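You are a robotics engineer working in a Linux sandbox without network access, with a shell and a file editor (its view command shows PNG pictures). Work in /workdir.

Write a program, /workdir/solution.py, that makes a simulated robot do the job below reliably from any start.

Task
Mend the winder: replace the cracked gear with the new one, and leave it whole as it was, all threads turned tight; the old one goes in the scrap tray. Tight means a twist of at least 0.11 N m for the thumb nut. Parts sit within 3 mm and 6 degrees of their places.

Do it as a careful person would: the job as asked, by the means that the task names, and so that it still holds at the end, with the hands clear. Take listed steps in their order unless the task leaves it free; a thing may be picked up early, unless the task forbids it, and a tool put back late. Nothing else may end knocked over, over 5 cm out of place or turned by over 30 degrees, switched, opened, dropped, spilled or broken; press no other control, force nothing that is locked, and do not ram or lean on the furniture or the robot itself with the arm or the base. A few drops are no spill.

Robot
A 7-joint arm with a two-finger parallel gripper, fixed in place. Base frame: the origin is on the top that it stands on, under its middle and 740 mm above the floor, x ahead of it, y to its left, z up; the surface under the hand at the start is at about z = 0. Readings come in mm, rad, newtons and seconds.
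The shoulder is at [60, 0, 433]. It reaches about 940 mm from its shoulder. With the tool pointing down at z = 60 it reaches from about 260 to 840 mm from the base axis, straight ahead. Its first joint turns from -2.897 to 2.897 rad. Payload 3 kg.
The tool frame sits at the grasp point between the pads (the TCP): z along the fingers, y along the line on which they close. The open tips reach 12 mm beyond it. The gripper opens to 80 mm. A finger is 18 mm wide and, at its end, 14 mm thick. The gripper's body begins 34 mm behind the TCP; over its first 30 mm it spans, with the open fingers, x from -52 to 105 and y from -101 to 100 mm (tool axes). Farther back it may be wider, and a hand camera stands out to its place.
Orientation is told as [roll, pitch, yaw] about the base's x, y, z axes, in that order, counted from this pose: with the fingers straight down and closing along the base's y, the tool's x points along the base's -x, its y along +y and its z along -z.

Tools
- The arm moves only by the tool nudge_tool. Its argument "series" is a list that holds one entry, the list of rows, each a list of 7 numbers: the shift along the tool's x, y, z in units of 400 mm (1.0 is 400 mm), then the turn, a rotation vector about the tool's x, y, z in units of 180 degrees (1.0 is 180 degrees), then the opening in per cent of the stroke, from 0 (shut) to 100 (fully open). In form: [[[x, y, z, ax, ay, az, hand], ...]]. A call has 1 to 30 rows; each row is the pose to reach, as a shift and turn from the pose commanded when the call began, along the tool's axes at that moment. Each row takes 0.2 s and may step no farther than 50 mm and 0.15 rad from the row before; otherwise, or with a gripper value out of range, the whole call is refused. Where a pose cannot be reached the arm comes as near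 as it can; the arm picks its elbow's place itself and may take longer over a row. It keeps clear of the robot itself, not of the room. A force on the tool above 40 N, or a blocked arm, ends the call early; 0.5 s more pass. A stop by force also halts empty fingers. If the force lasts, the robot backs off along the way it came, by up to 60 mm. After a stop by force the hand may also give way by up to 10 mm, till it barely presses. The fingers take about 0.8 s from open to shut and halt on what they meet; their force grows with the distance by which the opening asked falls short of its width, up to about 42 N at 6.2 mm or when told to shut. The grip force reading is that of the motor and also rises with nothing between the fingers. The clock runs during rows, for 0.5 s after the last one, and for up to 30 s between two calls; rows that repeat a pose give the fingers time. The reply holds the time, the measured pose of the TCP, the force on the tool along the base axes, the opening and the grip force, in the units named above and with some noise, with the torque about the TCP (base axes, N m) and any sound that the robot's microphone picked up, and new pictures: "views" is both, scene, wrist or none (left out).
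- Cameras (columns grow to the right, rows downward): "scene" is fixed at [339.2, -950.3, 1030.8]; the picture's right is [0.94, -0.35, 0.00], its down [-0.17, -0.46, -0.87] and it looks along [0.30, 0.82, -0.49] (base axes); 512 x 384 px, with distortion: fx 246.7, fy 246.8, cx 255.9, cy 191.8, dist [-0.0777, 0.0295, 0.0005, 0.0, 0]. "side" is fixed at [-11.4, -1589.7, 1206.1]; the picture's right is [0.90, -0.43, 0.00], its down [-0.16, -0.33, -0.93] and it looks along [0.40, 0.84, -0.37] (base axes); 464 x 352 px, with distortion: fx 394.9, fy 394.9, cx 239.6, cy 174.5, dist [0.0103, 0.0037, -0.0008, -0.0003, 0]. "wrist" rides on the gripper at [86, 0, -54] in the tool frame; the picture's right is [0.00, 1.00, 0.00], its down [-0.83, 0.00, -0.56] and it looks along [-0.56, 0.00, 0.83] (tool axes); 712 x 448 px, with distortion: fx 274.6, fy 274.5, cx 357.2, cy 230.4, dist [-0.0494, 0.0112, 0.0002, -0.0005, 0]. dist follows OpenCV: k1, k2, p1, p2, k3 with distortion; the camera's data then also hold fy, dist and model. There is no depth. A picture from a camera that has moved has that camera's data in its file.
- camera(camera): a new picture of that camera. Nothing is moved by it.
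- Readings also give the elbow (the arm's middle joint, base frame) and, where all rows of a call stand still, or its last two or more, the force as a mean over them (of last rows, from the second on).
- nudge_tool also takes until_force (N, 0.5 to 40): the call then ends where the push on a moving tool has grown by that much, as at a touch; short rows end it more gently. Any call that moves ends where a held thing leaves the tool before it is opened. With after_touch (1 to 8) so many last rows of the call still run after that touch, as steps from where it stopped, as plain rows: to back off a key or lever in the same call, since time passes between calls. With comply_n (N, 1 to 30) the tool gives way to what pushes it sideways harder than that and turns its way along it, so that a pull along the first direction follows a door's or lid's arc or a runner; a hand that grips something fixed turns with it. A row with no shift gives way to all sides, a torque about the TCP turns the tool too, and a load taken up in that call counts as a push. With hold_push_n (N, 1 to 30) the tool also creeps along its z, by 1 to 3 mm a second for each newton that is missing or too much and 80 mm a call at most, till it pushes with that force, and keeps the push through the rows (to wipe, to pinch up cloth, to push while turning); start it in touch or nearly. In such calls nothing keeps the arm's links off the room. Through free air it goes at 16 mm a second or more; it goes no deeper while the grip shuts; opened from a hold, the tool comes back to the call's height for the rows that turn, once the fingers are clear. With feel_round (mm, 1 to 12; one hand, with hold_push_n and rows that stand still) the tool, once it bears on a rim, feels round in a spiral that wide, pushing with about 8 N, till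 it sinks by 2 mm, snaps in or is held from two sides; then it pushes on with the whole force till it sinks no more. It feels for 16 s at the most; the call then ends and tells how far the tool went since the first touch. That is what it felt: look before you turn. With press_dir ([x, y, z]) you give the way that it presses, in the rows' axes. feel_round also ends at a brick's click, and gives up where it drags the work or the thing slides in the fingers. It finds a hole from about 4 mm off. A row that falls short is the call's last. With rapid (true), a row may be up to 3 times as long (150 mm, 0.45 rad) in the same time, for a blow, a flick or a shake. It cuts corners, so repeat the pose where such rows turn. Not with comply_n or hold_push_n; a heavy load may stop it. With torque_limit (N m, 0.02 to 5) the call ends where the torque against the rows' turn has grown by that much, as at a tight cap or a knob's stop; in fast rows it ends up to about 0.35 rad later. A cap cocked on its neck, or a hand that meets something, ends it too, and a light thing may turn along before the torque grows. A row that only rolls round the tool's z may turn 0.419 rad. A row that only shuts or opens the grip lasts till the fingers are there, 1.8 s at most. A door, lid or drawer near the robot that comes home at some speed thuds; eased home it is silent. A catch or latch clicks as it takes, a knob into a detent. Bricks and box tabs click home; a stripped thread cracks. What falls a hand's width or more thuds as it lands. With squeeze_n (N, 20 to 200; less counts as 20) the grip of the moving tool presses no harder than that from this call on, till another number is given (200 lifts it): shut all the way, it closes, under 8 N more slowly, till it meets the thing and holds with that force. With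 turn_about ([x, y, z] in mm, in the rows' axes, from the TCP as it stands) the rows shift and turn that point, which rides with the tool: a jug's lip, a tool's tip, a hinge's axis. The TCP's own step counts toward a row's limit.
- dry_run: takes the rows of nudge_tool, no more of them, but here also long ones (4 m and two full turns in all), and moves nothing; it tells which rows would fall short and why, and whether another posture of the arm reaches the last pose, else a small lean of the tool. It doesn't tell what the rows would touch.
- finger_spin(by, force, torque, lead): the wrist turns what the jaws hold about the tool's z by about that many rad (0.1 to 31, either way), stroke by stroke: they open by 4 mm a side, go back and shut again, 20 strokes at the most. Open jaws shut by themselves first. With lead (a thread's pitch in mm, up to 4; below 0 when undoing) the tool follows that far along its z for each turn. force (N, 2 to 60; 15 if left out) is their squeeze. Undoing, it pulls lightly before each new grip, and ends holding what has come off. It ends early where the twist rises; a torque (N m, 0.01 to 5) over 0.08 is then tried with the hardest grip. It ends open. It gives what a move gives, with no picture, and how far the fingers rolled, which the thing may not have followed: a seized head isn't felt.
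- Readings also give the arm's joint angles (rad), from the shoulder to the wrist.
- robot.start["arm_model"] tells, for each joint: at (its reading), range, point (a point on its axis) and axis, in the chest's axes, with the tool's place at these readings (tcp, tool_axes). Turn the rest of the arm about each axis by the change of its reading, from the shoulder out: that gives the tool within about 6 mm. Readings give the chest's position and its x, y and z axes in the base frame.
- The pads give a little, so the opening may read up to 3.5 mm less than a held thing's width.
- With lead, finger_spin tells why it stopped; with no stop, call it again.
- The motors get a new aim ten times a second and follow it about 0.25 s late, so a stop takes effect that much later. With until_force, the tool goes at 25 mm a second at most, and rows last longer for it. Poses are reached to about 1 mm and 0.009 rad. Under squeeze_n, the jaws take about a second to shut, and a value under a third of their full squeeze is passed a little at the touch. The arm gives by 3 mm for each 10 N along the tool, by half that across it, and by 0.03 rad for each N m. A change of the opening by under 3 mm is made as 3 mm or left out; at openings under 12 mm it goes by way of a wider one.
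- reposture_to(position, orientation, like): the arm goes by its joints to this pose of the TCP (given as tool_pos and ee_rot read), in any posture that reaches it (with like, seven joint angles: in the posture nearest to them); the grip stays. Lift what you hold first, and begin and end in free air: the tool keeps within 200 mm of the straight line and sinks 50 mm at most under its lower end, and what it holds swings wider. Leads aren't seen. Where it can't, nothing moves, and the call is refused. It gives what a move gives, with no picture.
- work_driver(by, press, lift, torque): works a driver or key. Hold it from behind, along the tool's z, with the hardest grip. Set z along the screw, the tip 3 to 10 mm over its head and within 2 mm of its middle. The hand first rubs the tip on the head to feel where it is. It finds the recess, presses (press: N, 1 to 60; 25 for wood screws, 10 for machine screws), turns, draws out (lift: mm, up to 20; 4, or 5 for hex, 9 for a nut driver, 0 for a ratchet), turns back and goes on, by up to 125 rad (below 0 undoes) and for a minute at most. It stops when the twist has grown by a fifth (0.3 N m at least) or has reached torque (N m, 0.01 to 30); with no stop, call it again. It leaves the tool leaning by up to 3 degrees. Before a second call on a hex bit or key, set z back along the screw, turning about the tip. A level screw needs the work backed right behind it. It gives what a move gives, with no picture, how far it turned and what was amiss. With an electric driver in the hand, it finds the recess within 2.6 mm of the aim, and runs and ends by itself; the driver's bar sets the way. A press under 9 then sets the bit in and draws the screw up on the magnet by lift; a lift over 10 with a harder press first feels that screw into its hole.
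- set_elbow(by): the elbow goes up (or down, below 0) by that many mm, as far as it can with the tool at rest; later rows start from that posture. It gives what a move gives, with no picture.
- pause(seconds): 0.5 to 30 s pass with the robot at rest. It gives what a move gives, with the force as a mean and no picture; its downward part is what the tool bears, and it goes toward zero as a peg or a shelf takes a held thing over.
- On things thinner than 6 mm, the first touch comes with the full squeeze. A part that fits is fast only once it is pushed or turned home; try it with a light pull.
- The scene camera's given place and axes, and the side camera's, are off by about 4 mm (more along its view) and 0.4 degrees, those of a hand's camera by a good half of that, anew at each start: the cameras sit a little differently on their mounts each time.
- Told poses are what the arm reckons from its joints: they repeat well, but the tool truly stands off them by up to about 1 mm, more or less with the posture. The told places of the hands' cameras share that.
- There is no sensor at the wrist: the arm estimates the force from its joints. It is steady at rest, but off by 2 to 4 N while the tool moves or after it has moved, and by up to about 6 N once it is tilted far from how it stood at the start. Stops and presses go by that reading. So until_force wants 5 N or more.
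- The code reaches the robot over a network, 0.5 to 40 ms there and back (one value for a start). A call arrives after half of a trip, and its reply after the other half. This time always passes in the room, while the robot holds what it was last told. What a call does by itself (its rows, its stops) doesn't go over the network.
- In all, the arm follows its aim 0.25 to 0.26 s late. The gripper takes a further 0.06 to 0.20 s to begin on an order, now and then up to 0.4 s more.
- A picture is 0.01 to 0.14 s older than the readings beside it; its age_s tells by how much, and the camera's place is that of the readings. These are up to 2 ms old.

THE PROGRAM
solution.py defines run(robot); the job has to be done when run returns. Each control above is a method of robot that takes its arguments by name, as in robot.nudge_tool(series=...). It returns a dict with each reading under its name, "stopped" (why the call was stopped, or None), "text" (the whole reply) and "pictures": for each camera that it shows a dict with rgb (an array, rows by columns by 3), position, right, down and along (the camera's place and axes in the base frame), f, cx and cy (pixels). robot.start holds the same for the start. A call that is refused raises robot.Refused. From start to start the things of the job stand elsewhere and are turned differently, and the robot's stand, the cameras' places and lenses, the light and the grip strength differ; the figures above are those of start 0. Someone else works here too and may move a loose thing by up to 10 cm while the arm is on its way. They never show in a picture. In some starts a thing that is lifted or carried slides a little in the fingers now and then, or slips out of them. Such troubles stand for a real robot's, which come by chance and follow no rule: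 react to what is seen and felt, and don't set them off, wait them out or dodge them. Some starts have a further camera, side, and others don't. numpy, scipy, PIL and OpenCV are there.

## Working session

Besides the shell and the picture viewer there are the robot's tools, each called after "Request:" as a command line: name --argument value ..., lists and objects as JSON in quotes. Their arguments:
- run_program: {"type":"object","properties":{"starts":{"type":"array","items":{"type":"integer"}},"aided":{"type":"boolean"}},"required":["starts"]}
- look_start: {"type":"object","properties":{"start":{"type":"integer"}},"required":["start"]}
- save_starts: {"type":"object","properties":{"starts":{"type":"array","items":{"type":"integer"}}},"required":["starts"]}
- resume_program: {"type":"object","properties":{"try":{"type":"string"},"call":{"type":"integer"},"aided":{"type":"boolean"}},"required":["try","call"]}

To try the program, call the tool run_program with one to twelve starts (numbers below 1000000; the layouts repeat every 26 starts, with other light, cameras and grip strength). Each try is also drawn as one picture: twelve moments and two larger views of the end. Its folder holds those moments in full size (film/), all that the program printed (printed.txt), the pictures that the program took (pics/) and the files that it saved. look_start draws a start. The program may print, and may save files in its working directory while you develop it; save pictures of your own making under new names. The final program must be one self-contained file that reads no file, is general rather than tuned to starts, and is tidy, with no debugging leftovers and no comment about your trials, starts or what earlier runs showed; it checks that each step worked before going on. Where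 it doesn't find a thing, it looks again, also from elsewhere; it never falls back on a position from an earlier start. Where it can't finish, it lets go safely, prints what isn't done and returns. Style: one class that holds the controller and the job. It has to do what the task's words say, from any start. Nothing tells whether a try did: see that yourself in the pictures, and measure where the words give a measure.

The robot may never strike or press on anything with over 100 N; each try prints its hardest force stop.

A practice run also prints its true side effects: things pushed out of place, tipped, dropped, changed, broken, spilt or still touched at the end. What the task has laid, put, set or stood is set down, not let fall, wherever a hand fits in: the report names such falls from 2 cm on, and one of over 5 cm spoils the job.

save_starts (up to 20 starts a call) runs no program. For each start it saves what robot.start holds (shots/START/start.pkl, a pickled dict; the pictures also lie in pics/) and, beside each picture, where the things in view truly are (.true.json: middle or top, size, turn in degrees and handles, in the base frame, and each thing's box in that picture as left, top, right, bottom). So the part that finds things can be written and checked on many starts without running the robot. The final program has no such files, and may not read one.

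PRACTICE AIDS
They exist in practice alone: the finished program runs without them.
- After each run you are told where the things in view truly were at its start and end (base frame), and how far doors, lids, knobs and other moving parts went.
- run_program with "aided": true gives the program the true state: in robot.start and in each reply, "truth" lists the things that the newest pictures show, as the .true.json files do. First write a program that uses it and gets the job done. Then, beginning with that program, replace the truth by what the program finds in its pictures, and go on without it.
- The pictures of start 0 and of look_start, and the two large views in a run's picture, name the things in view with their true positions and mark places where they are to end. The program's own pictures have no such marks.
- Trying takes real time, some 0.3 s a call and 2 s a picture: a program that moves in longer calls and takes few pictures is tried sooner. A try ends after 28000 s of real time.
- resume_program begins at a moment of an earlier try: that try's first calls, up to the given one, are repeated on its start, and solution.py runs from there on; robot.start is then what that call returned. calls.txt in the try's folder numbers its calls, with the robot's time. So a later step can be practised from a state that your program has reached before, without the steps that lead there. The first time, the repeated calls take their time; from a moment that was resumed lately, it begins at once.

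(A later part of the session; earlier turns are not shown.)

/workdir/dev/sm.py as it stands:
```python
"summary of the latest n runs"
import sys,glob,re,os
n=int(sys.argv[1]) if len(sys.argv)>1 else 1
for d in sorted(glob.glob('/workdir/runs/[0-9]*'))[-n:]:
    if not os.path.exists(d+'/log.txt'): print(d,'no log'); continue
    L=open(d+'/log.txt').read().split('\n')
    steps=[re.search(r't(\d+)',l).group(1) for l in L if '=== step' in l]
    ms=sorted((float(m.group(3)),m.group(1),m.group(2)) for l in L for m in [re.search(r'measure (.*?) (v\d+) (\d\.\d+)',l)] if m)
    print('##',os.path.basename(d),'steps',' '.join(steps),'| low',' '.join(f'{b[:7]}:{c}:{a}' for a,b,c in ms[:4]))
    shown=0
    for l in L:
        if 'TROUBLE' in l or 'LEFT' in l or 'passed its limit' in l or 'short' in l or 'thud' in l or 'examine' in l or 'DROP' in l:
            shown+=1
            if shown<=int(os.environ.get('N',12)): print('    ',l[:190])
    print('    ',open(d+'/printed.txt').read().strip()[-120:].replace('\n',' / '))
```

Request:
run_program --starts '[390,392,394,396,398,400,402,404,406,408,410,412]'

```text
start 390: the program ran to its end; ended at 658 s after 376 calls; force stops 0; side effects: none; picture: runs/063_start390/film.png
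truly, at the start (base frame, mm): new gear middle [681.0, 446.0, 22.0], turned -62.0 degrees; bobbin middle [491.0, 194.0, 77.0], turned 45.0 degrees; crank middle [563.0, 266.0, 78.0], turned 45.0 degrees; thumb nut middle [548.0, 251.0, 76.0], turned 45.0 degrees; cracked gear middle [548.0, 251.0, 43.0], turned 45.0 degrees; scrap tray top [269.0, -141.0, 4.0], turned 45.0 degrees; scrap tray middle [269.0, -141.0, 11.0], turned 45.0 degrees
truly, at the end (base frame, mm): new gear middle [548.0, 251.0, 43.0], turned -45.0 degrees; bobbin middle [491.0, 194.0, 77.0], turned 47.0 degrees; crank middle [563.0, 267.0, 78.0], turned 45.0 degrees; thumb nut middle [548.0, 251.0, 76.0], turned 157.0 degrees; cracked gear middle [269.0, -140.0, 26.0], turned -23.0 degrees; scrap tray top [269.0, -141.0, 4.0], turned 45.0 degrees; leaflet middle [312.0, 340.0, 133.0], turned 34.0 degrees
The nut holds a twist of 0.33 N m.
LEFT []

start 392: the program ran to its end; ended at 899 s after 532 calls; force stops 0; side effects: none; picture: runs/063_start392/film.png
truly, at the start (base frame, mm): new gear middle [865.0, -208.0, 22.0], turned -8.0 degrees; bobbin middle [534.0, -260.0, 77.0], turned 0.0 degrees; crank middle [637.0, -260.0, 78.0], turned 0.0 degrees; thumb nut middle [615.0, -260.0, 76.0], turned 0.0 degrees; cracked gear middle [615.0, -260.0, 43.0], turned 0.0 degrees; scrap tray top [140.0, -340.0, 4.0], turned 0.0 degrees; leaflet middle [396.0, 43.0, 133.0], turned -1.0 degrees; scrap tray middle [140.0, -340.0, 11.0], turned 0.0 degrees
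truly, at the end (base frame, mm): new gear middle [615.0, -259.0, 43.0], turned 90.0 degrees; bobbin middle [534.0, -260.0, 77.0], turned -1.0 degrees; crank middle [637.0, -259.0, 78.0], turned 0.0 degrees; thumb nut middle [615.0, -260.0, 76.0], turned 66.0 degrees; cracked gear middle [139.0, -341.0, 26.0], turned -45.0 degrees; scrap tray top [140.0, -340.0, 4.0], turned 0.0 degrees; leaflet middle [396.0, 43.0, 133.0], turned -1.0 degrees
Trouble: the crank does not sit right.
Trouble: the crank slipped out of the fingers.
The nut holds a twist of 0.23 N m.
LEFT []

start 394: the program ran to its end; ended at 837 s after 499 calls; force stops 1, the hardest at 40 N; side effects: none; picture: runs/063_start394/film.png
truly, at the start (base frame, mm): new gear middle [654.0, 581.0, 22.0], turned 20.0 degrees; bobbin middle [491.0, 264.0, 77.0], turned 45.0 degrees; crank middle [563.0, 337.0, 78.0], turned 45.0 degrees; thumb nut middle [548.0, 322.0, 76.0], turned 45.0 degrees; cracked gear middle [548.0, 322.0, 43.0], turned 45.0 degrees; scrap tray top [269.0, -71.0, 4.0], turned 45.0 degrees; scrap tray middle [269.0, -71.0, 11.0], turned 45.0 degrees; leaflet middle [264.0, 455.0, 133.0], turned 7.0 degrees
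truly, at the end (base frame, mm): new gear middle [548.0, 322.0, 43.0], turned 137.0 degrees; bobbin middle [491.0, 264.0, 77.0], turned 164.0 degrees; crank middle [562.0, 338.0, 78.0], turned 47.0 degrees; thumb nut middle [548.0, 322.0, 76.0], turned 66.0 degrees; cracked gear middle [270.0, -71.0, 26.0], turned -9.0 degrees; scrap tray top [269.0, -71.0, 4.0], turned 45.0 degrees; leaflet middle [264.0, 455.0, 133.0], turned 7.0 degrees
Trouble: the bobbin slipped out of the fingers.
Trouble: the bobbin slipped out of the fingers.
The nut holds a twist of 0.47 N m.
LEFT []

start 396: the program ran to its end; ended at 695 s after 430 calls; force stops 0; side effects: none; picture: runs/063_start396/film.png
truly, at the start (base frame, mm): new gear middle [809.0, -286.0, 22.0], turned -114.0 degrees; bobbin middle [484.0, -210.0, 77.0], turned 0.0 degrees; crank middle [587.0, -210.0, 78.0], turned 0.0 degrees; thumb nut middle [565.0, -210.0, 76.0], turned 0.0 degrees; cracked gear middle [565.0, -210.0, 43.0], turned 0.0 degrees; scrap tray top [90.0, -290.0, 4.0], turned 0.0 degrees; leaflet middle [423.0, 42.0, 133.0], turned -2.0 degrees; weaving cone middle [860.0, 140.0, 75.0], turned 0.0 degrees
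truly, at the end (base frame, mm): new gear middle [565.0, -210.0, 43.0], turned 91.0 degrees; bobbin middle [484.0, -210.0, 77.0], turned -5.0 degrees; crank middle [587.0, -209.0, 78.0], turned 0.0 degrees; thumb nut middle [565.0, -210.0, 76.0], turned 65.0 degrees; cracked gear middle [89.0, -291.0, 26.0], turned -67.0 degrees; scrap tray top [90.0, -290.0, 4.0], turned 0.0 degrees; leaflet middle [423.0, 42.0, 133.0], turned -2.0 degrees
Trouble: the bobbin does not sit well in the fingers.
The nut holds a twist of 0.39 N m.
LEFT []

start 398: the program ran to its end; ended at 721 s after 404 calls; force stops 0; side effects: none; picture: runs/063_start398/film.png
truly, at the start (base frame, mm): new gear middle [170.0, -174.0, 22.0], turned 160.0 degrees; bobbin middle [358.0, 160.0, 77.0], turned -135.0 degrees; crank middle [285.0, 87.0, 78.0], turned -135.0 degrees; cracked gear middle [300.0, 103.0, 43.0], turned -135.0 degrees; scrap tray top [580.0, 495.0, 4.0], turned -135.0 degrees; leaflet middle [651.0, 109.0, 133.0], turned -135.0 degrees
truly, at the end (base frame, mm): new gear middle [300.0, 102.0, 43.0], turned -138.0 degrees; bobbin middle [358.0, 160.0, 77.0], turned -129.0 degrees; crank middle [285.0, 88.0, 78.0], turned -138.0 degrees; thumb nut middle [300.0, 103.0, 76.0], turned -68.0 degrees; cracked gear middle [579.0, 494.0, 26.0], turned -113.0 degrees; scrap tray top [580.0, 495.0, 4.0], turned -135.0 degrees; leaflet middle [651.0, 109.0, 133.0], turned -135.0 degrees
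The nut holds a twist of 0.33 N m.
LEFT []

start 400: the program ran to its end; ended at 654 s after 383 calls; force stops 1, the hardest at 40 N; side effects: none; picture: runs/063_start400/film.png
truly, at the start (base frame, mm): new gear middle [776.0, -344.0, 22.0], turned -44.0 degrees; bobbin middle [434.0, -260.0, 77.0], turned 0.0 degrees; crank middle [537.0, -260.0, 78.0], turned 0.0 degrees; cracked gear middle [515.0, -260.0, 43.0], turned 0.0 degrees; scrap tray top [40.0, -340.0, 4.0], turned 0.0 degrees; scrap tray middle [40.0, -340.0, 11.0], turned 0.0 degrees
truly, at the end (base frame, mm): new gear middle [515.0, -260.0, 43.0], turned -90.0 degrees; bobbin middle [434.0, -260.0, 77.0], turned 0.0 degrees; crank middle [537.0, -259.0, 78.0], turned 0.0 degrees; thumb nut middle [515.0, -260.0, 76.0], turned 68.0 degrees; cracked gear middle [40.0, -340.0, 26.0], turned -67.0 degrees; scrap tray top [40.0, -340.0, 4.0], turned 0.0 degrees; leaflet middle [501.0, -9.0, 133.0], turned 1.0 degrees
The nut holds a twist of 0.53 N m.
LEFT []

start 402: the program ran to its end; ended at 664 s after 383 calls; force stops 0; side effects: none; picture: runs/063_start402/film.png
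truly, at the start (base frame, mm): new gear middle [836.0, -276.0, 22.0], turned -80.0 degrees; bobbin middle [534.0, -160.0, 77.0], turned 0.0 degrees; crank middle [637.0, -160.0, 78.0], turned 0.0 degrees; thumb nut middle [615.0, -160.0, 76.0], turned 0.0 degrees; cracked gear middle [615.0, -160.0, 43.0], turned 0.0 degrees; scrap tray top [140.0, -240.0, 4.0], turned 0.0 degrees; leaflet middle [368.0, 86.0, 133.0], turned 2.0 degrees
truly, at the end (base frame, mm): new gear middle [615.0, -160.0, 43.0], turned -91.0 degrees; bobbin middle [534.0, -160.0, 77.0], turned 2.0 degrees; crank middle [637.0, -160.0, 78.0], turned -2.0 degrees; thumb nut middle [615.0, -160.0, 76.0], turned 67.0 degrees; cracked gear middle [140.0, -239.0, 26.0], turned -44.0 degrees; scrap tray top [140.0, -240.0, 4.0], turned 0.0 degrees; leaflet middle [368.0, 86.0, 133.0], turned 2.0 degrees
The nut holds a twist of 0.32 N m.
LEFT []

start 404: the program ran to its end; ended at 717 s after 412 calls; force stops 0; side effects: none; picture: runs/063_start404/film.png
truly, at the start (base frame, mm): new gear middle [826.0, -259.0, 22.0], turned 43.0 degrees; bobbin middle [434.0, -260.0, 77.0], turned 0.0 degrees; crank middle [537.0, -260.0, 78.0], turned 0.0 degrees; thumb nut middle [515.0, -260.0, 76.0], turned 0.0 degrees; cracked gear middle [515.0, -260.0, 43.0], turned 0.0 degrees; scrap tray top [40.0, -340.0, 4.0], turned 0.0 degrees; leaflet middle [402.0, -54.0, 133.0], turned -1.0 degrees; scrap tray middle [40.0, -340.0, 11.0], turned 0.0 degrees
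truly, at the end (base frame, mm): new gear middle [515.0, -260.0, 43.0], turned 1.0 degrees; bobbin middle [434.0, -260.0, 77.0], turned -2.0 degrees; crank middle [537.0, -259.0, 78.0], turned 0.0 degrees; thumb nut middle [515.0, -260.0, 76.0], turned 65.0 degrees; cracked gear middle [39.0, -341.0, 26.0], turned -67.0 degrees; scrap tray top [40.0, -340.0, 4.0], turned 0.0 degrees; leaflet middle [402.0, -54.0, 133.0], turned -1.0 degrees
The nut holds a twist of 0.52 N m.
LEFT []

start 406: the program ran to its end; ended at 648 s after 371 calls; force stops 0; side effects: none; picture: runs/063_start406/film.png
truly, at the start (base frame, mm): new gear middle [827.0, -294.0, 22.0], turned -86.0 degrees; bobbin middle [484.0, -260.0, 77.0], turned 0.0 degrees; crank middle [587.0, -260.0, 78.0], turned 0.0 degrees; thumb nut middle [565.0, -260.0, 76.0], turned 0.0 degrees; cracked gear middle [565.0, -260.0, 43.0], turned 0.0 degrees; scrap tray top [90.0, -340.0, 4.0], turned 0.0 degrees; leaflet middle [510.0, 3.0, 133.0], turned 1.0 degrees
truly, at the end (base frame, mm): new gear middle [565.0, -260.0, 43.0], turned -91.0 degrees; bobbin middle [484.0, -260.0, 77.0], turned 1.0 degrees; crank middle [586.0, -259.0, 78.0], turned -1.0 degrees; thumb nut middle [565.0, -260.0, 76.0], turned 67.0 degrees; cracked gear middle [89.0, -340.0, 26.0], turned -67.0 degrees; scrap tray top [90.0, -340.0, 4.0], turned 0.0 degrees; leaflet middle [510.0, 3.0, 133.0], turned 1.0 degrees
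The nut holds a twist of 0.30 N m.
LEFT []

start 408: the program ran to its end; ended at 697 s after 406 calls; force stops 0; side effects: none; picture: runs/063_start408/film.png
truly, at the start (base frame, mm): new gear middle [852.0, -232.0, 22.0], turned 106.0 degrees; bobbin middle [534.0, -160.0, 77.0], turned 0.0 degrees; crank middle [637.0, -160.0, 78.0], turned 0.0 degrees; thumb nut middle [615.0, -160.0, 76.0], turned 0.0 degrees; cracked gear middle [615.0, -160.0, 43.0], turned 0.0 degrees; scrap tray top [140.0, -240.0, 4.0], turned 0.0 degrees; leaflet middle [385.0, 154.0, 133.0], turned -1.0 degrees
truly, at the end (base frame, mm): new gear middle [615.0, -160.0, 43.0], turned 90.0 degrees; bobbin middle [534.0, -160.0, 77.0], turned 0.0 degrees; crank middle [637.0, -159.0, 78.0], turned 0.0 degrees; thumb nut middle [615.0, -160.0, 76.0], turned 64.0 degrees; cracked gear middle [139.0, -239.0, 26.0], turned -45.0 degrees; scrap tray top [140.0, -240.0, 4.0], turned 0.0 degrees; leaflet middle [385.0, 154.0, 133.0], turned -1.0 degrees
The nut holds a twist of 0.51 N m.
LEFT []

start 410: the program ran to its end; ended at 716 s after 426 calls; force stops 0; side effects: none; picture: runs/063_start410/film.png
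truly, at the start (base frame, mm): new gear middle [221.0, 752.0, 22.0], turned -36.0 degrees; bobbin middle [210.0, 384.0, 77.0], turned 90.0 degrees; crank middle [210.0, 486.0, 78.0], turned 90.0 degrees; cracked gear middle [210.0, 465.0, 43.0], turned 90.0 degrees; scrap tray top [290.0, -10.0, 4.0], turned 90.0 degrees
truly, at the end (base frame, mm): new gear middle [210.0, 465.0, 43.0], turned -88.0 degrees; bobbin middle [210.0, 384.0, 77.0], turned 87.0 degrees; crank middle [209.0, 486.0, 78.0], turned 92.0 degrees; thumb nut middle [210.0, 465.0, 76.0], turned 155.0 degrees; cracked gear middle [291.0, -10.0, 26.0], turned 23.0 degrees; scrap tray top [290.0, -10.0, 4.0], turned 90.0 degrees; leaflet middle [-30.0, 455.0, 133.0], turned 75.0 degrees
The nut holds a twist of 0.37 N m.
LEFT []

start 412: the program ran to its end; ended at 685 s after 403 calls; force stops 0; side effects: none; picture: runs/063_start412/film.png
truly, at the start (base frame, mm): new gear middle [738.0, -199.0, 22.0], turned 140.0 degrees; bobbin middle [434.0, -260.0, 77.0], turned 0.0 degrees; crank middle [537.0, -260.0, 78.0], turned 0.0 degrees; thumb nut middle [515.0, -260.0, 76.0], turned 0.0 degrees; cracked gear middle [515.0, -260.0, 43.0], turned 0.0 degrees; scrap tray top [40.0, -340.0, 4.0], turned 0.0 degrees; leaflet middle [414.0, 64.0, 133.0], turned -2.0 degrees
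truly, at the end (base frame, mm): new gear middle [515.0, -260.0, 43.0], turned 88.0 degrees; bobbin middle [434.0, -260.0, 77.0], turned 4.0 degrees; crank middle [536.0, -260.0, 78.0], turned -2.0 degrees; thumb nut middle [515.0, -260.0, 76.0], turned 68.0 degrees; cracked gear middle [41.0, -339.0, 26.0], turned -68.0 degrees; scrap tray top [40.0, -340.0, 4.0], turned 0.0 degrees; leaflet middle [414.0, 64.0, 133.0], turned -2.0 degrees
Trouble: the crank does not sit right.
The nut holds a twist of 0.48 N m.
LEFT []
```

```bash
cd /workdir && N=6 python dev/sm.py 12 | cut -c1-170
```

```text
## 063_start390 steps 45 68 221 250 281 317 382 414 441 636 644 654 | low cracked:v161:0.5 crank:v273:0.71 crank:v136:0.74 new gea:v220:0.74
     [376 t658] LEFT []
     The nut holds a twist of 0.33 N m. / LEFT []
## 063_start392 steps 33 55 210 244 275 313 382 420 660 879 886 896 | low crank:v317:0.23 cracked:v152:0.54 crank:v279:0.75 new gea:v196:0.76
     [272 t449] TROUBLE the crank does not sit right
     [285 t467] TROUBLE the crank slipped out of the fingers
     [297 t480]   examine crank v297 True best 0.90 [ 614.93 -259.42   96.52] 130 (672.9,-301.7,48.4 y-62.5 t96.9)  cpu 7.2
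     [327 t526]   examine crank v327 True best 0.86 [ 672.87 -302.2    48.42] 130 (672.6,-311.9,39.7 y-65.6 t95.4)  cpu 6.2
     [358 t575]   examine crank v358 True best 0.87 [ 343.37 -248.5    47.28] 130 (344.9,-228.3,18.8 y-89.3 t91.6)  cpu 6.8
     [388 t621]   examine crank v388 True best 0.83 [ 352.25 -254.05    5.42] 130 (349.4,-255.1,0.0 y-160.8 t0.0)  cpu 6.5
      the crank does not sit right. / Trouble: the crank slipped out of the fingers. / The nut holds a twist of 0.23 N m. / LEFT []
## 063_start394 steps 32 52 203 232 351 391 466 540 567 814 820 834 | low cracked:v150:0.65 bobbin:v183:0.75 new gea:v251:0.78 bobbin:v177:0.8
     [154 t252] TROUBLE the bobbin slipped out of the fingers
     [166 t267]   examine bobbin v166 True best 0.86 [516.42 221.7   83.97] 130 (552.9,120.8,49.0 y-10.3 t108.1)  cpu 6.0
     [197 t318]   examine bobbin v197 True best 0.96 [516.96  93.23  10.63] 130 (516.1,94.5,14.1 y59.4 t35.1)  cpu 6.8
        [237] nudge_tool {'until_force': 6} STOP tool_pos: [269.5, -70.3, 37.5] | force: [0.1, 0.5, -1.0] | stopped in row 5: the force on the tool passed its limit at 40
     [293 t480] TROUBLE the bobbin slipped out of the fingers
     [305 t494]   examine bobbin v305 True best 0.96 [526.26 179.99  56.57] 130 (525.6,156.2,0.0 y-162.8 t0.0)  cpu 5.9
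     n slipped out of the fingers. / Trouble: the bobbin slipped out of the fingers. / The nut holds a twist of 0.47 N m. / LEFT []
## 063_start396 steps 44 65 212 240 271 306 377 411 437 672 679 691 | low cracked:v162:0.52 bobbin:v253:0.54 crank:v153:0.77 crank:v269:0.77
     [253 t394] TROUBLE the bobbin does not sit well in the fingers
     [430 t695] LEFT []
     Trouble: the bobbin does not sit well in the fingers. / The nut holds a twist of 0.39 N m. / LEFT []
## 063_start398 steps 68 95 253 288 320 357 422 462 500 699 707 717 | low tray:v205:0.64 crank:v169:0.74 crank:v271:0.79 crank:v275:0.82
     [404 t721] LEFT []
     The nut holds a twist of 0.33 N m. / LEFT []
## 063_start400 steps 42 64 214 243 274 310 374 405 430 632 640 650 | low cracked:v152:0.45 crank:v262:0.74 crank:v250:0.75 crank:v143:0.77
        [197] nudge_tool {'until_force': 6} STOP tool_pos: [734.4, -336.3, 26.2] | force: [0.4, 2.1, 2.2] | stopped in row 9: the force on the tool passed its limit at 40
     [383 t654] LEFT []
     The nut holds a twist of 0.53 N m. / LEFT []
## 063_start402 steps 34 56 212 242 274 311 378 411 438 640 647 660 | low cracked:v150:0.63 tray:v177:0.76 crank:v262:0.77 crank:v252:0.78
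     [383 t664] LEFT []
     The nut holds a twist of 0.32 N m. / LEFT []
## 063_start404 steps 52 74 228 258 290 326 394 427 453 695 702 713 | low cracked:v158:0.52 crank:v149:0.74 crank:v256:0.75 crank:v258:0.77
     [412 t717] LEFT []
     The nut holds a twist of 0.52 N m. / LEFT []
## 063_start406 steps 34 55 209 238 269 306 370 401 427 625 632 644 | low cracked:v153:0.54 crank:v133:0.77 tray:v181:0.77 crank:v130:0.78
     [371 t648] LEFT []
     The nut holds a twist of 0.30 N m. / LEFT []
## 063_start408 steps 33 56 210 241 271 309 378 412 440 674 681 693 | low cracked:v156:0.48 crank:v147:0.78 tray:v184:0.79 new gea:v200:0.8
     [406 t697] LEFT []
     The nut holds a twist of 0.51 N m. / LEFT []
## 063_start410 steps 44 67 224 252 283 320 416 447 473 693 701 713 | low new gea:v205:0.04 cracked:v161:0.57 crank:v279:0.76 crank:v152:0.8
     [215 t346]   examine new gear v215 True best 0.86 [220.38 752.22  -0.68] 130 (312.1,729.3,0.0 y132.3 t0.0)  cpu 10.3
     [426 t716] LEFT []
     The nut holds a twist of 0.37 N m. / LEFT []
## 063_start412 steps 34 54 205 234 265 300 340 373 452 663 671 681 | low crank:v233:0.0 cracked:v152:0.51 crank:v253:0.63 tray:v179:0.66
     [243 t388]   examine crank v243 True best 0.82 [ 560.22 -395.88    0.24] 130 (615.8,-451.8,0.0 y-18.9 t0.0)  cpu 5.7
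     [264 t422] TROUBLE the crank does not sit right
     [403 t685] LEFT []
     Trouble: the crank does not sit right. / The nut holds a twist of 0.48 N m. / LEFT []
```

```bash
cd /workdir && grep -B6 -A4 "passed its limit" runs/063_start394/log.txt | cut -c1-420; echo; grep -B4 -A5 "passed its limit" runs/063_start400/log.txt | cut -c1-420; echo; awk '/step 7 done/,/t526/' runs/063_start392/log.txt | grep -v travel | cut -c1-210; grep -A12 "step 8 done" runs/063_start392/log.txt | head -1; tail -22 runs/063_start392/log.txt | cut -c1-160 | head -12
```

```text
[222 t359]   measure cracked gear v222 0.91 (547.0,321.9,21.0 y45.8 t0.1) moved [ 0.49 -0.21 -0.01] 
[224 t364]   measure cracked gear v224 0.88 (547.3,322.1,21.3 y45.8 t0.2) moved [0.25 0.14 0.35] 
[227 t367]   measure cracked gear v227 0.86 (546.7,322.3,21.5 y45.9 t0.0) moved [-0.67  0.18  0.16] 
[233 t382]   travel [221.93  -0.35  61.08  -0.1    0.29   0.35] q [-0.16  0.48 -0.19  2.92 -0.33  0.04 -0.01]
[234 t383]   measure cracked gear v234 0.83 (266.9,-75.9,27.9 y-0.7 t0.1) moved [-0.56 -0.05 -5.12] 
[234 t383]   measure tray v234 0.85 (268.4,-70.0,-0.5 y45.2 t0.2) moved [0.52 5.73 2.3 ] 
   [237] nudge_tool {'until_force': 6} STOP tool_pos: [269.5, -70.3, 37.5] | force: [0.1, 0.5, -1.0] | stopped in row 5: the force on the tool passed its limit at 40 N (the readings are from after the stop); the commanded pose is now the measured one
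[237 t387]   let go cracked gear (268.4,-69.8,4.5 y0.1 t0.2) [0.1, 0.5, -1.0] [-0.11, 0.12, -0.12] [-0.131, 0.593, -0.18, 2.878, -0.318, -0.033, 0.01]
[240 t391]   measure cracked gear v240 0.84 (269.0,-70.1,3.6 y-0.0 t0.1) moved [ 0.65 -0.08  2.38] 
[240 t391] === step 5 done
   cpu 2.6 mount [ 2.05 -3.64 -8.36]

[188 t316]   travel [680.    -0.45 200.     0.     0.15   0.  ] q [-0.46  0.76  0.01  1.51  0.    1.01 -0.  ]
[190 t318]   measure new gear v190 0.81 (777.4,-343.4,0.0 y1.0 t0.0) moved [1.2  0.56 0.34] 
[194 t324]   travel [753.44  -0.46  70.61   0.    -0.2    0.02] q [-0.46  1.11  0.    1.35  0.    0.48 -0.02]
[195 t324]   measure new gear v195 0.82 (777.4,-343.5,0.8 y1.1 t0.1) moved [ 0.02 -0.04  0.8 ] 
   [197] nudge_tool {'until_force': 6} STOP tool_pos: [734.4, -336.3, 26.2] | force: [0.4, 2.1, 2.2] | stopped in row 9: the force on the tool passed its limit at 40 N (the readings are from after the stop); the commanded pose is now the measured one
[201 t336]   travel [680.    -0.47 200.    -0.     0.15   0.  ] q [-0.46  0.76 -0.01  1.51  0.01  1.02 -0.01]
[203 t337]   measure new gear v203 0.77 (731.8,-336.8,0.4 y1.3 t0.2) moved [ 3.09 -0.1  -0.39] 
[204 t337]   grasp new gear [751.52  -0.46  26.43   0.     0.     0.23] hold (0.0,0.0,26.0 y-15.0 t0.0)
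[207 t343]   travel [751.6   -0.46  89.49   0.     0.     0.23] q [-0.48  1.14  0.03  1.16 -0.03  0.84 -0.21]
[208 t343]   measure new gear v208 0.86 (731.8,-336.4,0.3 y1.2 t0.2) moved [-0.01  0.35 -0.17] 

[251 t420] === step 7 done
   cpu 1.1 mount [-0.39  1.92  0.85]
[252 t420]   grasp crank [400.64  -0.74  35.02  -0.    -0.     0.08] hold (45.3,0.0,35.0 y-15.0 t0.0)
[256 t424]   measure crank v256 0.83 (314.2,-252.4,0.1 y-22.7 t0.0) moved [-0.02  0.05  0.07] 
[258 t428]   measure crank v258 0.82 (314.1,-252.1,0.4 y-22.8 t0.1) moved [-0.14  0.36  0.32] 
[260 t430]   measure crank v260 0.79 (314.2,-252.0,0.6 y-22.2 t0.3) moved [0.09 0.03 0.16] 
[266 t440]   measure crank v266 0.91 (615.6,-259.8,81.5 y-0.2 t1.3) moved [ 0.72 -0.22 -0.74] 
[266 t440]   measure new gear v266 0.95 (615.6,-259.2,20.9 y89.8 t0.0) moved [ 0.48  0.14 -0.42] 
[269 t446]   measure crank v269 0.86 (615.1,-260.6,56.0 y0.0 t0.7) moved [-0.08 -0.44 -0.45] 
[269 t446]   let go crank (615.1,-260.6,56.0 y0.0 t0.7) [0.6, 0.9, 0.6] [-0.18, 0.11, -0.06] [-0.298, 0.862, -0.117, 1.712, 0.159, 0.593, -0.232]
[272 t449]   measure crank v272 0.82 (615.9,-260.1,61.8 y-0.5 t24.8) moved [0.8  0.52 5.74] 
[272 t449] TROUBLE the crank does not sit right
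[273 t449]   grasp crank [664.87  -0.4   74.53  -0.17   0.4    0.13] hold (45.3,0.0,35.0 y-15.0 t0.0)
[277 t453]   measure crank v277 0.89 (615.0,-260.1,62.7 y-0.6 t25.8) moved [-0.95 -0.07  0.94] 
[279 t458]   measure crank v279 0.75 (615.0,-260.3,62.4 y-0.2 t24.9) moved [ 0.07 -0.15 -0.31] 
[281 t460]   measure crank v281 0.80 (614.9,-260.0,62.2 y0.1 t24.7) moved [-0.15  0.26 -0.21] 
   [285] nudge_tool {} STOP tool_pos: [660.1, -260.2, 131.4] | force: [0.6, 1.3, 1.4] | stopped in row 1: the held thing left the tool; the commanded pose is now the measured one
[285 t467] TROUBLE the crank slipped out of the fingers
[297 t480]   examine crank v297 True best 0.90 [ 614.93 -259.42   96.52] 130 (672.9,-301.7,48.4 y-62.5 t96.9)  cpu 7.2
[298 t480]   grasp crank [691.59  -0.51  21.01   0.06   0.01   0.86] hold (39.0,6.3,24.4 y-45.0 t94.5)
[302 t494]   measure crank v302 0.92 (673.5,-302.2,47.9 y-62.7 t97.0) moved [ 0.63 -0.42 -0.57] 
   [304] nudge_tool {'until_force': 8} STOP tool_pos: [663.4, -340.0, 43.0] | force: [0.2, -0.1, 0.8] | stopped in row 2: the force on the tool changed by as much as was asked; the commanded pose now lies on th
[306 t502]   grasp crank [696.51  -0.5   19.98  -0.27   0.31   0.86] hold (39.8,5.5,17.9 y-45.0 t120.3)
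[310 t506]   measure crank v310 0.91 (672.9,-302.2,48.4 y-63.2 t96.5) moved [-0.67 -0.05  0.55] 
   [311] nudge_tool {'until_force': 8} STOP tool_pos: [689.9, -331.7, 67.1] | force: [3.3, -0.6, -2.8] | stopped in row 16: the force on the tool changed by as much as was asked; the commanded pose now lies on 
[313 t511]   grasp crank [691.47  -0.51  21.07   0.06   0.02   0.86] hold (39.0,6.3,24.4 y-45.0 t94.5)
[317 t515]   measure crank v317 0.23 (669.9,-302.9,48.4 y-64.6 t96.5) moved [-2.98 -0.71 -0.  ] 
[327 t526]   examine crank v327 True best 0.86 [ 672.87 -302.2    48.42] 130 (672.6,-311.9,39.7 y-65.6 t95.4)  cpu 6.2
[410 t660] === step 8 done
[512 t870]   measure nut v512 0.89 (614.6,-260.2,67.9 y65.2 t0.3) moved [ 0.   -0.03  0.05] 
   <513> t872.6 n4 [615.2, -260.7, 85.3] yaw 42.8 gap 25.7 F [0.8, 0.9, -1.3] T -0.05 grip 25.0 
   <514> t874.8 n6 [615.4, -260.5, 85.3] yaw 33.6 gap 26.9 F [1.7, -0.4, -0.6] T 0.18 grip 26.5 
   <515> t875.9 n2 [615.4, -260.5, 85.2] yaw 33.1 gap 36.7 F [2.0, -0.5, -0.8] T -0.13 grip 0.1 
   <516> t876.6 n1 [615.2, -260.4, 85.2] yaw 45.0 gap 36.7 F [1.1, -1.6, -0.7] T 0.03 grip 0.1 
   <517> t877.3 n1 [615.0, -260.7, 85.3] yaw 44.7 gap 36.7 F [1.2, -1.6, -0.7] T 0.03 grip 0.2 
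[517 t877]   measure nut v517 0.89 (614.4,-260.3,67.8 y65.3 t0.4) moved [-0.22 -0.13 -0.01] 
[518 t879] === step 9 done
   cpu 2.8 mount [-0.39  1.92  0.85]
[521 t884]   travel [369.4   -1.34 260.    -0.     0.48   0.  ] q [-0.95  0.04 -0.39  2.47  0.02  1.11 -0.02]
[523 t886]   measure cracked gear v523 0.95 (138.2,-339.7,3.8 y-44.7 t0.1) moved [-0.7   1.13  0.19] 
[523 t886] === step 10 done
```

```bash
cd /workdir && cat src/b_vis.py
```

```text
# Pictures

def tint(rgb):
    """Colour in a form that shade and exposure change little."""
    logs = np.log(np.asarray(rgb, np.float32) + 10)
    return logs - 0.7 * logs.mean(-1, keepdims=True)


TINTS = tint(list(COLOURS.values()))


def table_colour(rgb, usual=None):
    """The colour of the table top in a picture: that of its bluest bright parts, or of those that are as usual."""
    pixels = cv2.blur(rgb, (3, 3))[::4, ::4].reshape(-1, 3)
    red, green, blue = np.log(pixels + 10.0).T
    blueness = np.where((np.abs(green - (red + blue) / 2) < 0.08) & (green > 4.2) & (blue - red < 0.7), blue - red, -1)
    if usual is None:
        return np.median(pixels[blueness > np.percentile(blueness, 98) - 0.15], 0)
    table = np.abs(blueness - np.log((usual[2] + 10) / (usual[0] + 10)) - 0.04) < 0.17
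    return np.median(pixels[table], 0) if table.mean() > 0.03 else usual


def make_view(picture, mount, light, hand):
    """A picture with its camera, and with exposure and colour cast set by the table top.

    mount: the camera's offset from its told pose; light: the table's usual colour; hand: what hides part of the view.
    """
    u, _, vt = np.linalg.svd(np.column_stack([picture[k] for k in ('right', 'down', 'along')]))
    told = pose(picture['position'], u @ vt)
    rgb = picture['rgb'] * (COLOURS['table'] / table_colour(picture['rgb'], light))
    burnt = np.clip((picture['rgb'].min(2, keepdims=True) - 215.0) / 30, 0, 1)
    rgb += burnt * (np.maximum(rgb.max(2, keepdims=True), COLOURS['white']) - rgb)
    rgb = cv2.GaussianBlur(rgb.astype(np.float32), (0, 0), 0.6)
    return Record(told=told, camera=told @ mount, rgb=rgb, tint=tint(rgb), hand=hand,
                  focal=np.array([picture['f'], picture.get('fy', picture['f'])]),
                  centre=np.array([picture['cx'], picture['cy']]),
                  dist=np.array(picture.get('dist', np.zeros(5)), float))


def distort(view, flat):
    k1, k2, p1, p2, k3 = view.dist
    x, y = flat[..., 0], flat[..., 1]
    r2 = x * x + y * y
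    gain = 1 + r2 * (k1 + r2 * (k2 + r2 * k3))
    return np.stack([x * gain + 2 * p1 * x * y + p2 * (r2 + 2 * x * x),
                     y * gain + 2 * p2 * x * y + p1 * (r2 + 2 * y * y)], -1)


def project(view, points):
    """Pixels of base-frame points; those far outside the lens's field land outside the picture."""
    local = (points - view.camera[:3, 3]) @ view.camera[:3, :3]
    flat = local[..., :2] / np.maximum(local[..., 2:], 1e-3)
    flat = np.where((np.abs(flat[..., :1]) < 1.7) & (np.abs(flat[..., 1:]) < 1.7), flat, 1.7)
    return distort(view, flat) * view.focal + view.centre


def rays(view, pixels):
    seen = (pixels - view.centre) / view.focal
    flat = seen.copy()
    for _ in range(6):
        flat += seen - distort(view, flat)
    ways = np.column_stack([flat, np.ones(len(flat))]) @ view.camera[:3, :3].T
    return ways / np.linalg.norm(ways, axis=1, keepdims=True)


def in_picture(view, pixels, margin=0):
    return ((pixels >= margin) & (pixels <= np.array(view.rgb.shape[1::-1]) - 1 - margin)).all(-1)


def sample(image, pixels, outside=None):
    pixels = pixels.astype(np.float32)
    border = cv2.BORDER_REPLICATE if outside is None else cv2.BORDER_CONSTANT
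    return cv2.remap(image, pixels[..., 0], pixels[..., 1], cv2.INTER_LINEAR, None, border, outside or 0)


def trace(origin, ways, things):
    """What rays from one point meet first: its stuff, the index of its thing (or -1) and its distance."""
    stuff, owner = np.full(len(ways), STUFF['table']), np.full(len(ways), -1)
    depth = np.full(len(ways), np.inf)
    for index, thing in enumerate(things):
        eye = apply(np.linalg.inv(thing.pose), origin)
        local = ways @ thing.pose[:3, :3]
        for body in thing.shape:
            offset = body.middle - eye
            near = np.nonzero((local @ offset) ** 2 > offset @ offset - body.radius ** 2)[0]
            if not len(near):
                continue
            slope = local[near] @ body.planes[:, :3].T + 1e-12
            crossing = -(body.planes[:, :3] @ eye + body.planes[:, 3]) / slope
            enter = np.where(slope < 0, crossing, 0).max(1)
            first = (enter > 0) & (enter < np.where(slope > 0, crossing, np.inf).min(1)) & (enter < depth[near])
            near = near[first]
            stuff[near], owner[near], depth[near] = STUFF[body.stuff], index, enter[first]
    return stuff, owner, depth


def cast(view, pixels, things):
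    return trace(view.camera[:3, 3], rays(view, pixels), things + view.hand)


def hidden(view, things):
    """A mask of the picture's pixels that show these things or the hand."""
    height, width = view.rgb.shape[:2]
    pixels = np.mgrid[2:width:4, 2:height:4].T.astype(float)
    met = (cast(view, pixels.reshape(-1, 2), things)[1] >= 0).reshape(pixels.shape[:2]).astype(np.uint8)
    mask = cv2.resize(cv2.dilate(met, np.ones((3, 3))), (width, height), interpolation=cv2.INTER_NEAREST) > 0
    mask[int(view.centre[1] + 0.5 * view.focal[1]):] = True
    return mask


def mismatch(tints, stuff):
    """How far colours are from a stuff's, squared, in units of what light and gloss do to it."""
    miss = tints - TINTS[stuff]
    shade = miss.mean(-1)
    colourful = np.linalg.norm(TINTS[stuff] - TINTS[stuff].mean())
    return ((miss - shade[..., None]) ** 2).sum(-1) / (0.05 + 0.2 * colourful) ** 2 + (shade / 0.11) ** 2


def likeness(view, stuff):
    """For each pixel, how well (0 to 1) it agrees with a stuff's colour rather than with a rival's."""
    rivals = [STUFF['tray'], STUFF['white']] if stuff == STUFF['table'] else [STUFF['table']]
    agreement = np.array([np.exp(-mismatch(view.tint, kind) / 2) for kind in [stuff] + rivals])
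    return (agreement[0] / (agreement.sum(0) + 0.08)).astype(np.float32)


def from_above(thing, count, reach):
    """The spots that a square grid of upright rays meets, with their stuff and whether they are the thing's."""
    grid = np.mgrid[-count:count + 1, -count:count + 1].reshape(2, -1).T * reach / count
    ways = np.column_stack([grid, np.full(len(grid), -1e4)])
    ways /= np.linalg.norm(ways, axis=1, keepdims=True)
    stuff, owner, depth = trace(np.array([0, 0, 1e4]), ways, [thing])
    return ways * np.where(owner < 0, -1e4 / ways[:, 2], depth)[:, None] + [0, 0, 1e4], stuff, owner == 0


def top_view(shape):
    """Marks for a standing shape: spots spread over it as seen from above, and over the table round it, by stuff."""
    thing = Record(shape=shape, pose=np.eye(4))
    extent = np.linalg.norm(corners_of(thing)[:, :2], axis=1).max()
    points, stuff, own = from_above(thing, 40, extent * 40 / 24)
    away = cv2.distanceTransform((~own).reshape(81, 81).astype(np.uint8), cv2.DIST_L2, 3).ravel() * extent / 24
    wanted = own | (np.abs(away - 6 - 0.09 * extent) < 2 + 0.02 * extent)
    marks = {}
    for kind in set(stuff):
        spots = points[wanted & (stuff == kind)]
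        if len(spots) > 0.06 * own.sum() or kind == STUFF['table']:
            marks[kind] = spots[np.random.default_rng(0).permutation(len(spots))[:40]]
    return marks


def sweep(view, marks, middle, radius, yaws):
    """The standing poses near middle in which the picture has the colours that a thing's marks ask for."""
    extent = np.linalg.norm(np.concatenate(list(marks.values()))[:, :2], axis=1).max()
    cell = max(min(extent / 14, 6), radius / 110)
    pad, half = int(extent / cell) + 2, int(radius / cell)
    grid = np.mgrid[-half - pad:half + pad + 1, -half - pad:half + pad + 1].transpose(1, 2, 0) * cell + middle[:2]
    mask, layers, pixels = hidden(view, []), {}, {}
    for stuff, spots in marks.items():
        image = np.where(mask, np.float32(0.3), likeness(view, stuff))
        for level in set(np.round(spots[:, 2] / 6)):
            if level not in pixels:
                pixels[level] = project(view, np.dstack([grid, np.full(grid.shape[:2], 6 * level)]))
            layers[stuff, level] = sample(image, pixels[level], 0.3)
    size = 2 * half + 1
    scores = np.ones((len(yaws), size, size), np.float32)
    for score, yaw in zip(scores, yaws):
        for stuff, spots in marks.items():
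            cells = np.round(spots @ turn([0, 0, yaw]).T / [cell, cell, 6]).astype(int)
            score *= (sum(layers[stuff, level][pad + i:pad + i + size, pad + j:pad + j + size]
                          for i, j, level in cells) / len(cells)) ** (1 / len(marks))
    peaks = []
    for _ in range(3):
        k, i, j = np.unravel_index(scores.argmax(), scores.shape)
        peaks.append(Record(score=scores[k, i, j], pose=upright([*grid[pad + i, pad + j], 0], yaws[k])))
        scores[:, np.linalg.norm(grid - grid[pad + i, pad + j], axis=2)[pad:-pad, pad:-pad] < 0.75 * extent] = 0
    return [peak for peak in peaks if peak.score > 0.42]


def aspects(shape):
    """A shape as seen from many ways: for each, spots spread evenly over what shows, and the area per spot."""
    corners = corners_of(Record(shape=shape, pose=np.eye(4)))
    middle = (corners.min(0) + corners.max(0)) / 2
    extent = np.linalg.norm(corners - middle, axis=1).max()
    sides = []
    for k in range(150):
        axes = turn([0, np.arccos(1 - (k + 0.5) / 75), 0]) @ turn([0, 0, 2.4 * k])
        points, stuff, own = from_above(Record(shape=shape, pose=pose(-axes @ middle, axes)), 17, extent)
        chosen = np.nonzero(own)[0][np.linspace(0, own.sum() - 1, 90).astype(int)]
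        sides.append((axes[2], points[chosen] @ axes, stuff[chosen], own.mean()))
    ways, spots, stuff, areas = map(np.array, zip(*sides))
    return Record(middle=middle, extent=extent, ways=ways, spots=spots, stuff=stuff, areas=areas)


def evidence(view, others, table):
    """For each stuff and every second pixel, how much better it explains the colour than the known things do."""
    height, width = view.rgb.shape[:2]
    pixels, eye = np.mgrid[0:width:2, 0:height:2].T.astype(float), view.camera[:3, 3]
    ways = rays(view, pixels.reshape(-1, 2))
    known, _, depth = (part.reshape(pixels.shape[:2]) for part in trace(eye, ways, others))
    counted = read_map(table, eye + ways * eye[2] / np.maximum(-ways[:, 2:], 0.01)).reshape(known.shape)
    misfit = np.array([np.minimum(mismatch(view.tint[::2, ::2], stuff) / 7, 1) for stuff in STUFF.values()])
    gains = np.minimum(np.take_along_axis(misfit, known[None], 0), 0.7) - misfit
    gains = np.where(counted, gains, np.minimum(gains, 0)) * ~hidden(view, [])[::2, ::2]
    return np.pad(gains, ((0, 0), (1, 1), (1, 1))), np.pad(depth, 1)


def rummage(views, shape, others, table, middle, radius):
    """Poses of any tilt near middle in which a shape explains most of what the known things leave unexplained."""
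    looks, heights, random = aspects(shape), height_map(others), np.random.default_rng(0)
    clues = [evidence(view, others, table) for view in views]

    def score(centres, axes, strictness):
        total = 0
        for view, (gains, depth) in zip(views, clues):
            toward = ((view.camera[:3, 3] - centres)[:, None] @ axes)[:, 0]
            nearness = np.exp(50 * (toward @ looks.ways.T / np.linalg.norm(toward, axis=1, keepdims=True) - 1))
            side = nearness.argmax(1)
            points = looks.spots[side] @ axes.transpose(0, 2, 1) + centres[:, None]
            distance = np.linalg.norm(points - view.camera[:3, 3], axis=2)
            cells = np.clip(project(view, points) / 2 + 1.5, 0, np.array(depth.shape[::-1]) - 1).astype(int)
            gain = gains[looks.stuff[side], cells[..., 1], cells[..., 0]]
            gain *= distance < depth[cells[..., 1], cells[..., 0]] + 2
            gain[points[..., 2] < read_map(heights, points) - 2] = -0.7
            gain[gain < 0] *= strictness
            total += gain.mean(1) * (nearness @ looks.areas) / nearness.sum(1)
        return total

    low, high = [*(middle[:2] - radius), 5], [*(middle[:2] + radius), 65 + looks.extent / 2]
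    centres, axes = random.uniform(low, high, (20000, 3)), Rotation.random(20000, random).as_matrix()
    best = np.argsort(-score(centres, axes, 0.2))[:80]
    centres, axes = centres[best], axes[best]
    for scale in np.geomspace(1, 0.08, 40):
        steps = random.normal(0, scale, (80, 16, 6)) * random.integers(0, 2, (80, 16, 2)).repeat(3, 2)
        steps[:, 0] = 0
        centres = np.clip(centres[:, None] + steps[..., :3] * (4 + looks.extent / 6), low, high).reshape(-1, 3)
        axes = Rotation.from_rotvec(0.7 * steps[..., 3:].reshape(-1, 3)).as_matrix() @ axes.repeat(16, 0)
        scores = score(centres, axes, 1.2 - scale).reshape(80, 16)
        best = scores.argmax(1) + 16 * np.arange(80)
        centres, axes = centres[best], axes[best]
    found = []
    for k in np.argsort(-scores.max(1)):
        if all(np.linalg.norm(centres[k] - centres[j]) > 8 or axes[k, :, 2] @ axes[j, :, 2] < 0.96 for j in found):
            found.append(k)
    return [pose(centres[k], axes[k]) @ pose(-looks.middle) for k in found[:10]]


def outline(view, things, index, spacing=3.0):
    """Points on the visible borders between one thing's stuffs and what lies beside them."""
    thing = things[index]
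    eye = np.append(apply(np.linalg.inv(thing.pose), view.camera[:3, 3]), 1)
    ends, middles, stuff = [], [], []
    for body in thing.shape:
        front = body.sides @ eye > 0
        rim = body.ends[front[:, 0] != front[:, 1]]
        ends.append(body.points[rim])
        middles += [body.middle] * len(rim)
        stuff += [STUFF[body.stuff]] * len(rim)
    ends = np.concatenate(ends)
    spans = np.linalg.norm(ends[:, 1] - ends[:, 0], axis=1) * view.focal[0]
    spans /= np.linalg.norm(ends.mean(1) - eye[:3], axis=1) * spacing
    counts = np.ceil(spans).astype(int)
    edge = np.repeat(np.arange(len(ends)), counts)
    share = (np.arange(len(edge)) - (np.cumsum(counts) - counts)[edge] + 0.5) / counts[edge]
    way = ends[edge, 1] - ends[edge, 0]
    points = ends[edge, 0] + way * share[:, None]
    pixels = project(view, apply(thing.pose, points))
    tangent = (project(view, apply(thing.pose, points + 0.01 * way)) - pixels) * 100 / counts[edge, None]
    length = np.linalg.norm(tangent, axis=1) + 1e-9
    normals = tangent[:, ::-1] * [1, -1] / length[:, None]
    inward = project(view, apply(thing.pose, 0.95 * points + 0.05 * np.array(middles)[edge])) - pixels
    normals *= -np.sign((inward * normals).sum(1))[:, None]
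    keep = np.nonzero(in_picture(view, pixels, 4) & (length > 0.4))[0]
    beside = np.concatenate([pixels[keep] + k * normals[keep] for k in (-1.0, 1.5)])
    (inner, outer), (owner, neighbour), _ = (x.reshape(2, -1) for x in cast(view, beside, things))
    seen = (owner == index) & (inner == np.array(stuff)[edge][keep]) & (outer != inner) & (neighbour < len(things))
    keep = keep[seen]
    return Record(points=points[keep], normals=normals[keep], weights=np.minimum(length[keep] / spacing, 1),
                  inner=inner[seen], outer=outer[seen])


def find_edges(view, pixels, border, reach):
    """How far along each normal an edge lies, and how plain it is (0 to 1).

    The expected change of colour counts most; in glare or shade any other change has to do.
    """
    steps = np.arange(-reach - 3, reach + 3.1, 0.5)
    track = pixels[:, None] + steps[None, :, None] * border.normals[:, None]
    tints, colours = sample(view.tint, track), sample(view.rgb, track)
    expected = TINTS[border.outer] - TINTS[border.inner]
    size = np.linalg.norm(expected, axis=1, keepdims=True)
    change = tints[:, 8:-4] - tints[:, 4:-8]
    along, strength = (change * (expected / size)[:, None]).sum(2), np.linalg.norm(change, axis=2)
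    across = np.sqrt(np.maximum(strength ** 2 - along ** 2, 0))
    score = np.maximum((along - 0.5 * across) / size, 0.3 * strength / (strength + 0.08))
    best = np.argmax(score * (1 - 0.3 * (steps[6:-6] / reach) ** 2), 1)
    rows = np.arange(len(best))
    window = colours[rows[:, None], best[:, None] + np.arange(1, 12)]
    contrast = window[:, 8] - window[:, 2]
    slope = np.maximum((np.diff(window, axis=1) * contrast[:, None]).sum(2), 0) ** 2
    slope *= np.hanning(14)[2:-2] ** 0.5
    shift = slope @ np.arange(-2.25, 2.3, 0.5) / (slope.sum(1) + 1e-9)
    return steps[best + 6] + shift, np.clip((score[rows, best] - 0.09) / 0.12, 0, 1)


def fit(views, shape, guess, others, spread, reaches=(8, 4, 2, 2), mount=None):
    """Moves a shape (and the camera's mount, if given) till its outline lies on the pictures' edges.

    spread is the freedom round the guessed pose: three shifts and three turns, in base axes.
    Returns the pose, the length and the share of the outline that was found there, and the mount.
    """
    thing = Record(shape=shape, pose=guess)
    spreads = np.concatenate([spread, [1e-6] * 6 if mount is None else [2.5] * 3 + [0.006] * 3])
    total = np.zeros(12)
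    for reach in reaches:
        terms = []
        for view in views:
            border = outline(view, [thing] + others, 0)
            if len(border.points):
                pixels = project(view, apply(thing.pose, border.points))
                offset, plain = find_edges(view, pixels, border, reach)
                terms.append((view, border, pixels + offset[:, None] * border.normals, plain))
        for tolerance in np.array([1.0, 0.7, 0.5, 0.5]) * (reach + 1):
            normal, pull = np.diag(spreads ** -2.0), -total / spreads ** 2
            found, sought = 0, 8
            for view, border, edges, plain in terms:
                points = apply(thing.pose, border.points)
                pixels = project(view, points)
                slopes = np.column_stack([((project(view, points + 0.1 * axis) - pixels) * border.normals).sum(1) * 10
                                          for axis in np.eye(3)])
                miss = ((edges - pixels) * border.normals).sum(1)
                eye, axes = view.camera[:3, 3], view.camera[:3, :3]
                rows = np.hstack([slopes, np.cross(points - thing.pose[:3, 3], slopes),
                                  -slopes @ axes, -np.cross(points - eye, slopes) @ axes])
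                weights = border.weights * plain * np.maximum(1 - (miss / tolerance) ** 2, 0) ** 2
                normal += rows.T @ (rows * weights[:, None])
                pull += rows.T @ (miss * weights)
                found += (border.weights * plain)[np.abs(miss) < 1].sum()
                sought += border.weights.sum()
            step = np.linalg.solve(normal, pull)
            total += step
            thing.pose = pose(thing.pose[:3, 3] + step[:3], turn(step[3:6]) @ thing.pose[:3, :3])
            if mount is not None:
                mount = mount @ pose(step[6:9], turn(step[9:]))
                for view in views:
                    view.camera = view.told @ mount
    return Record(pose=thing.pose, found=found, match=found / sought, mount=mount)


def best_of(results):
    return max(results, key=lambda result: result.match, default=Record(match=0, pose=None))
```

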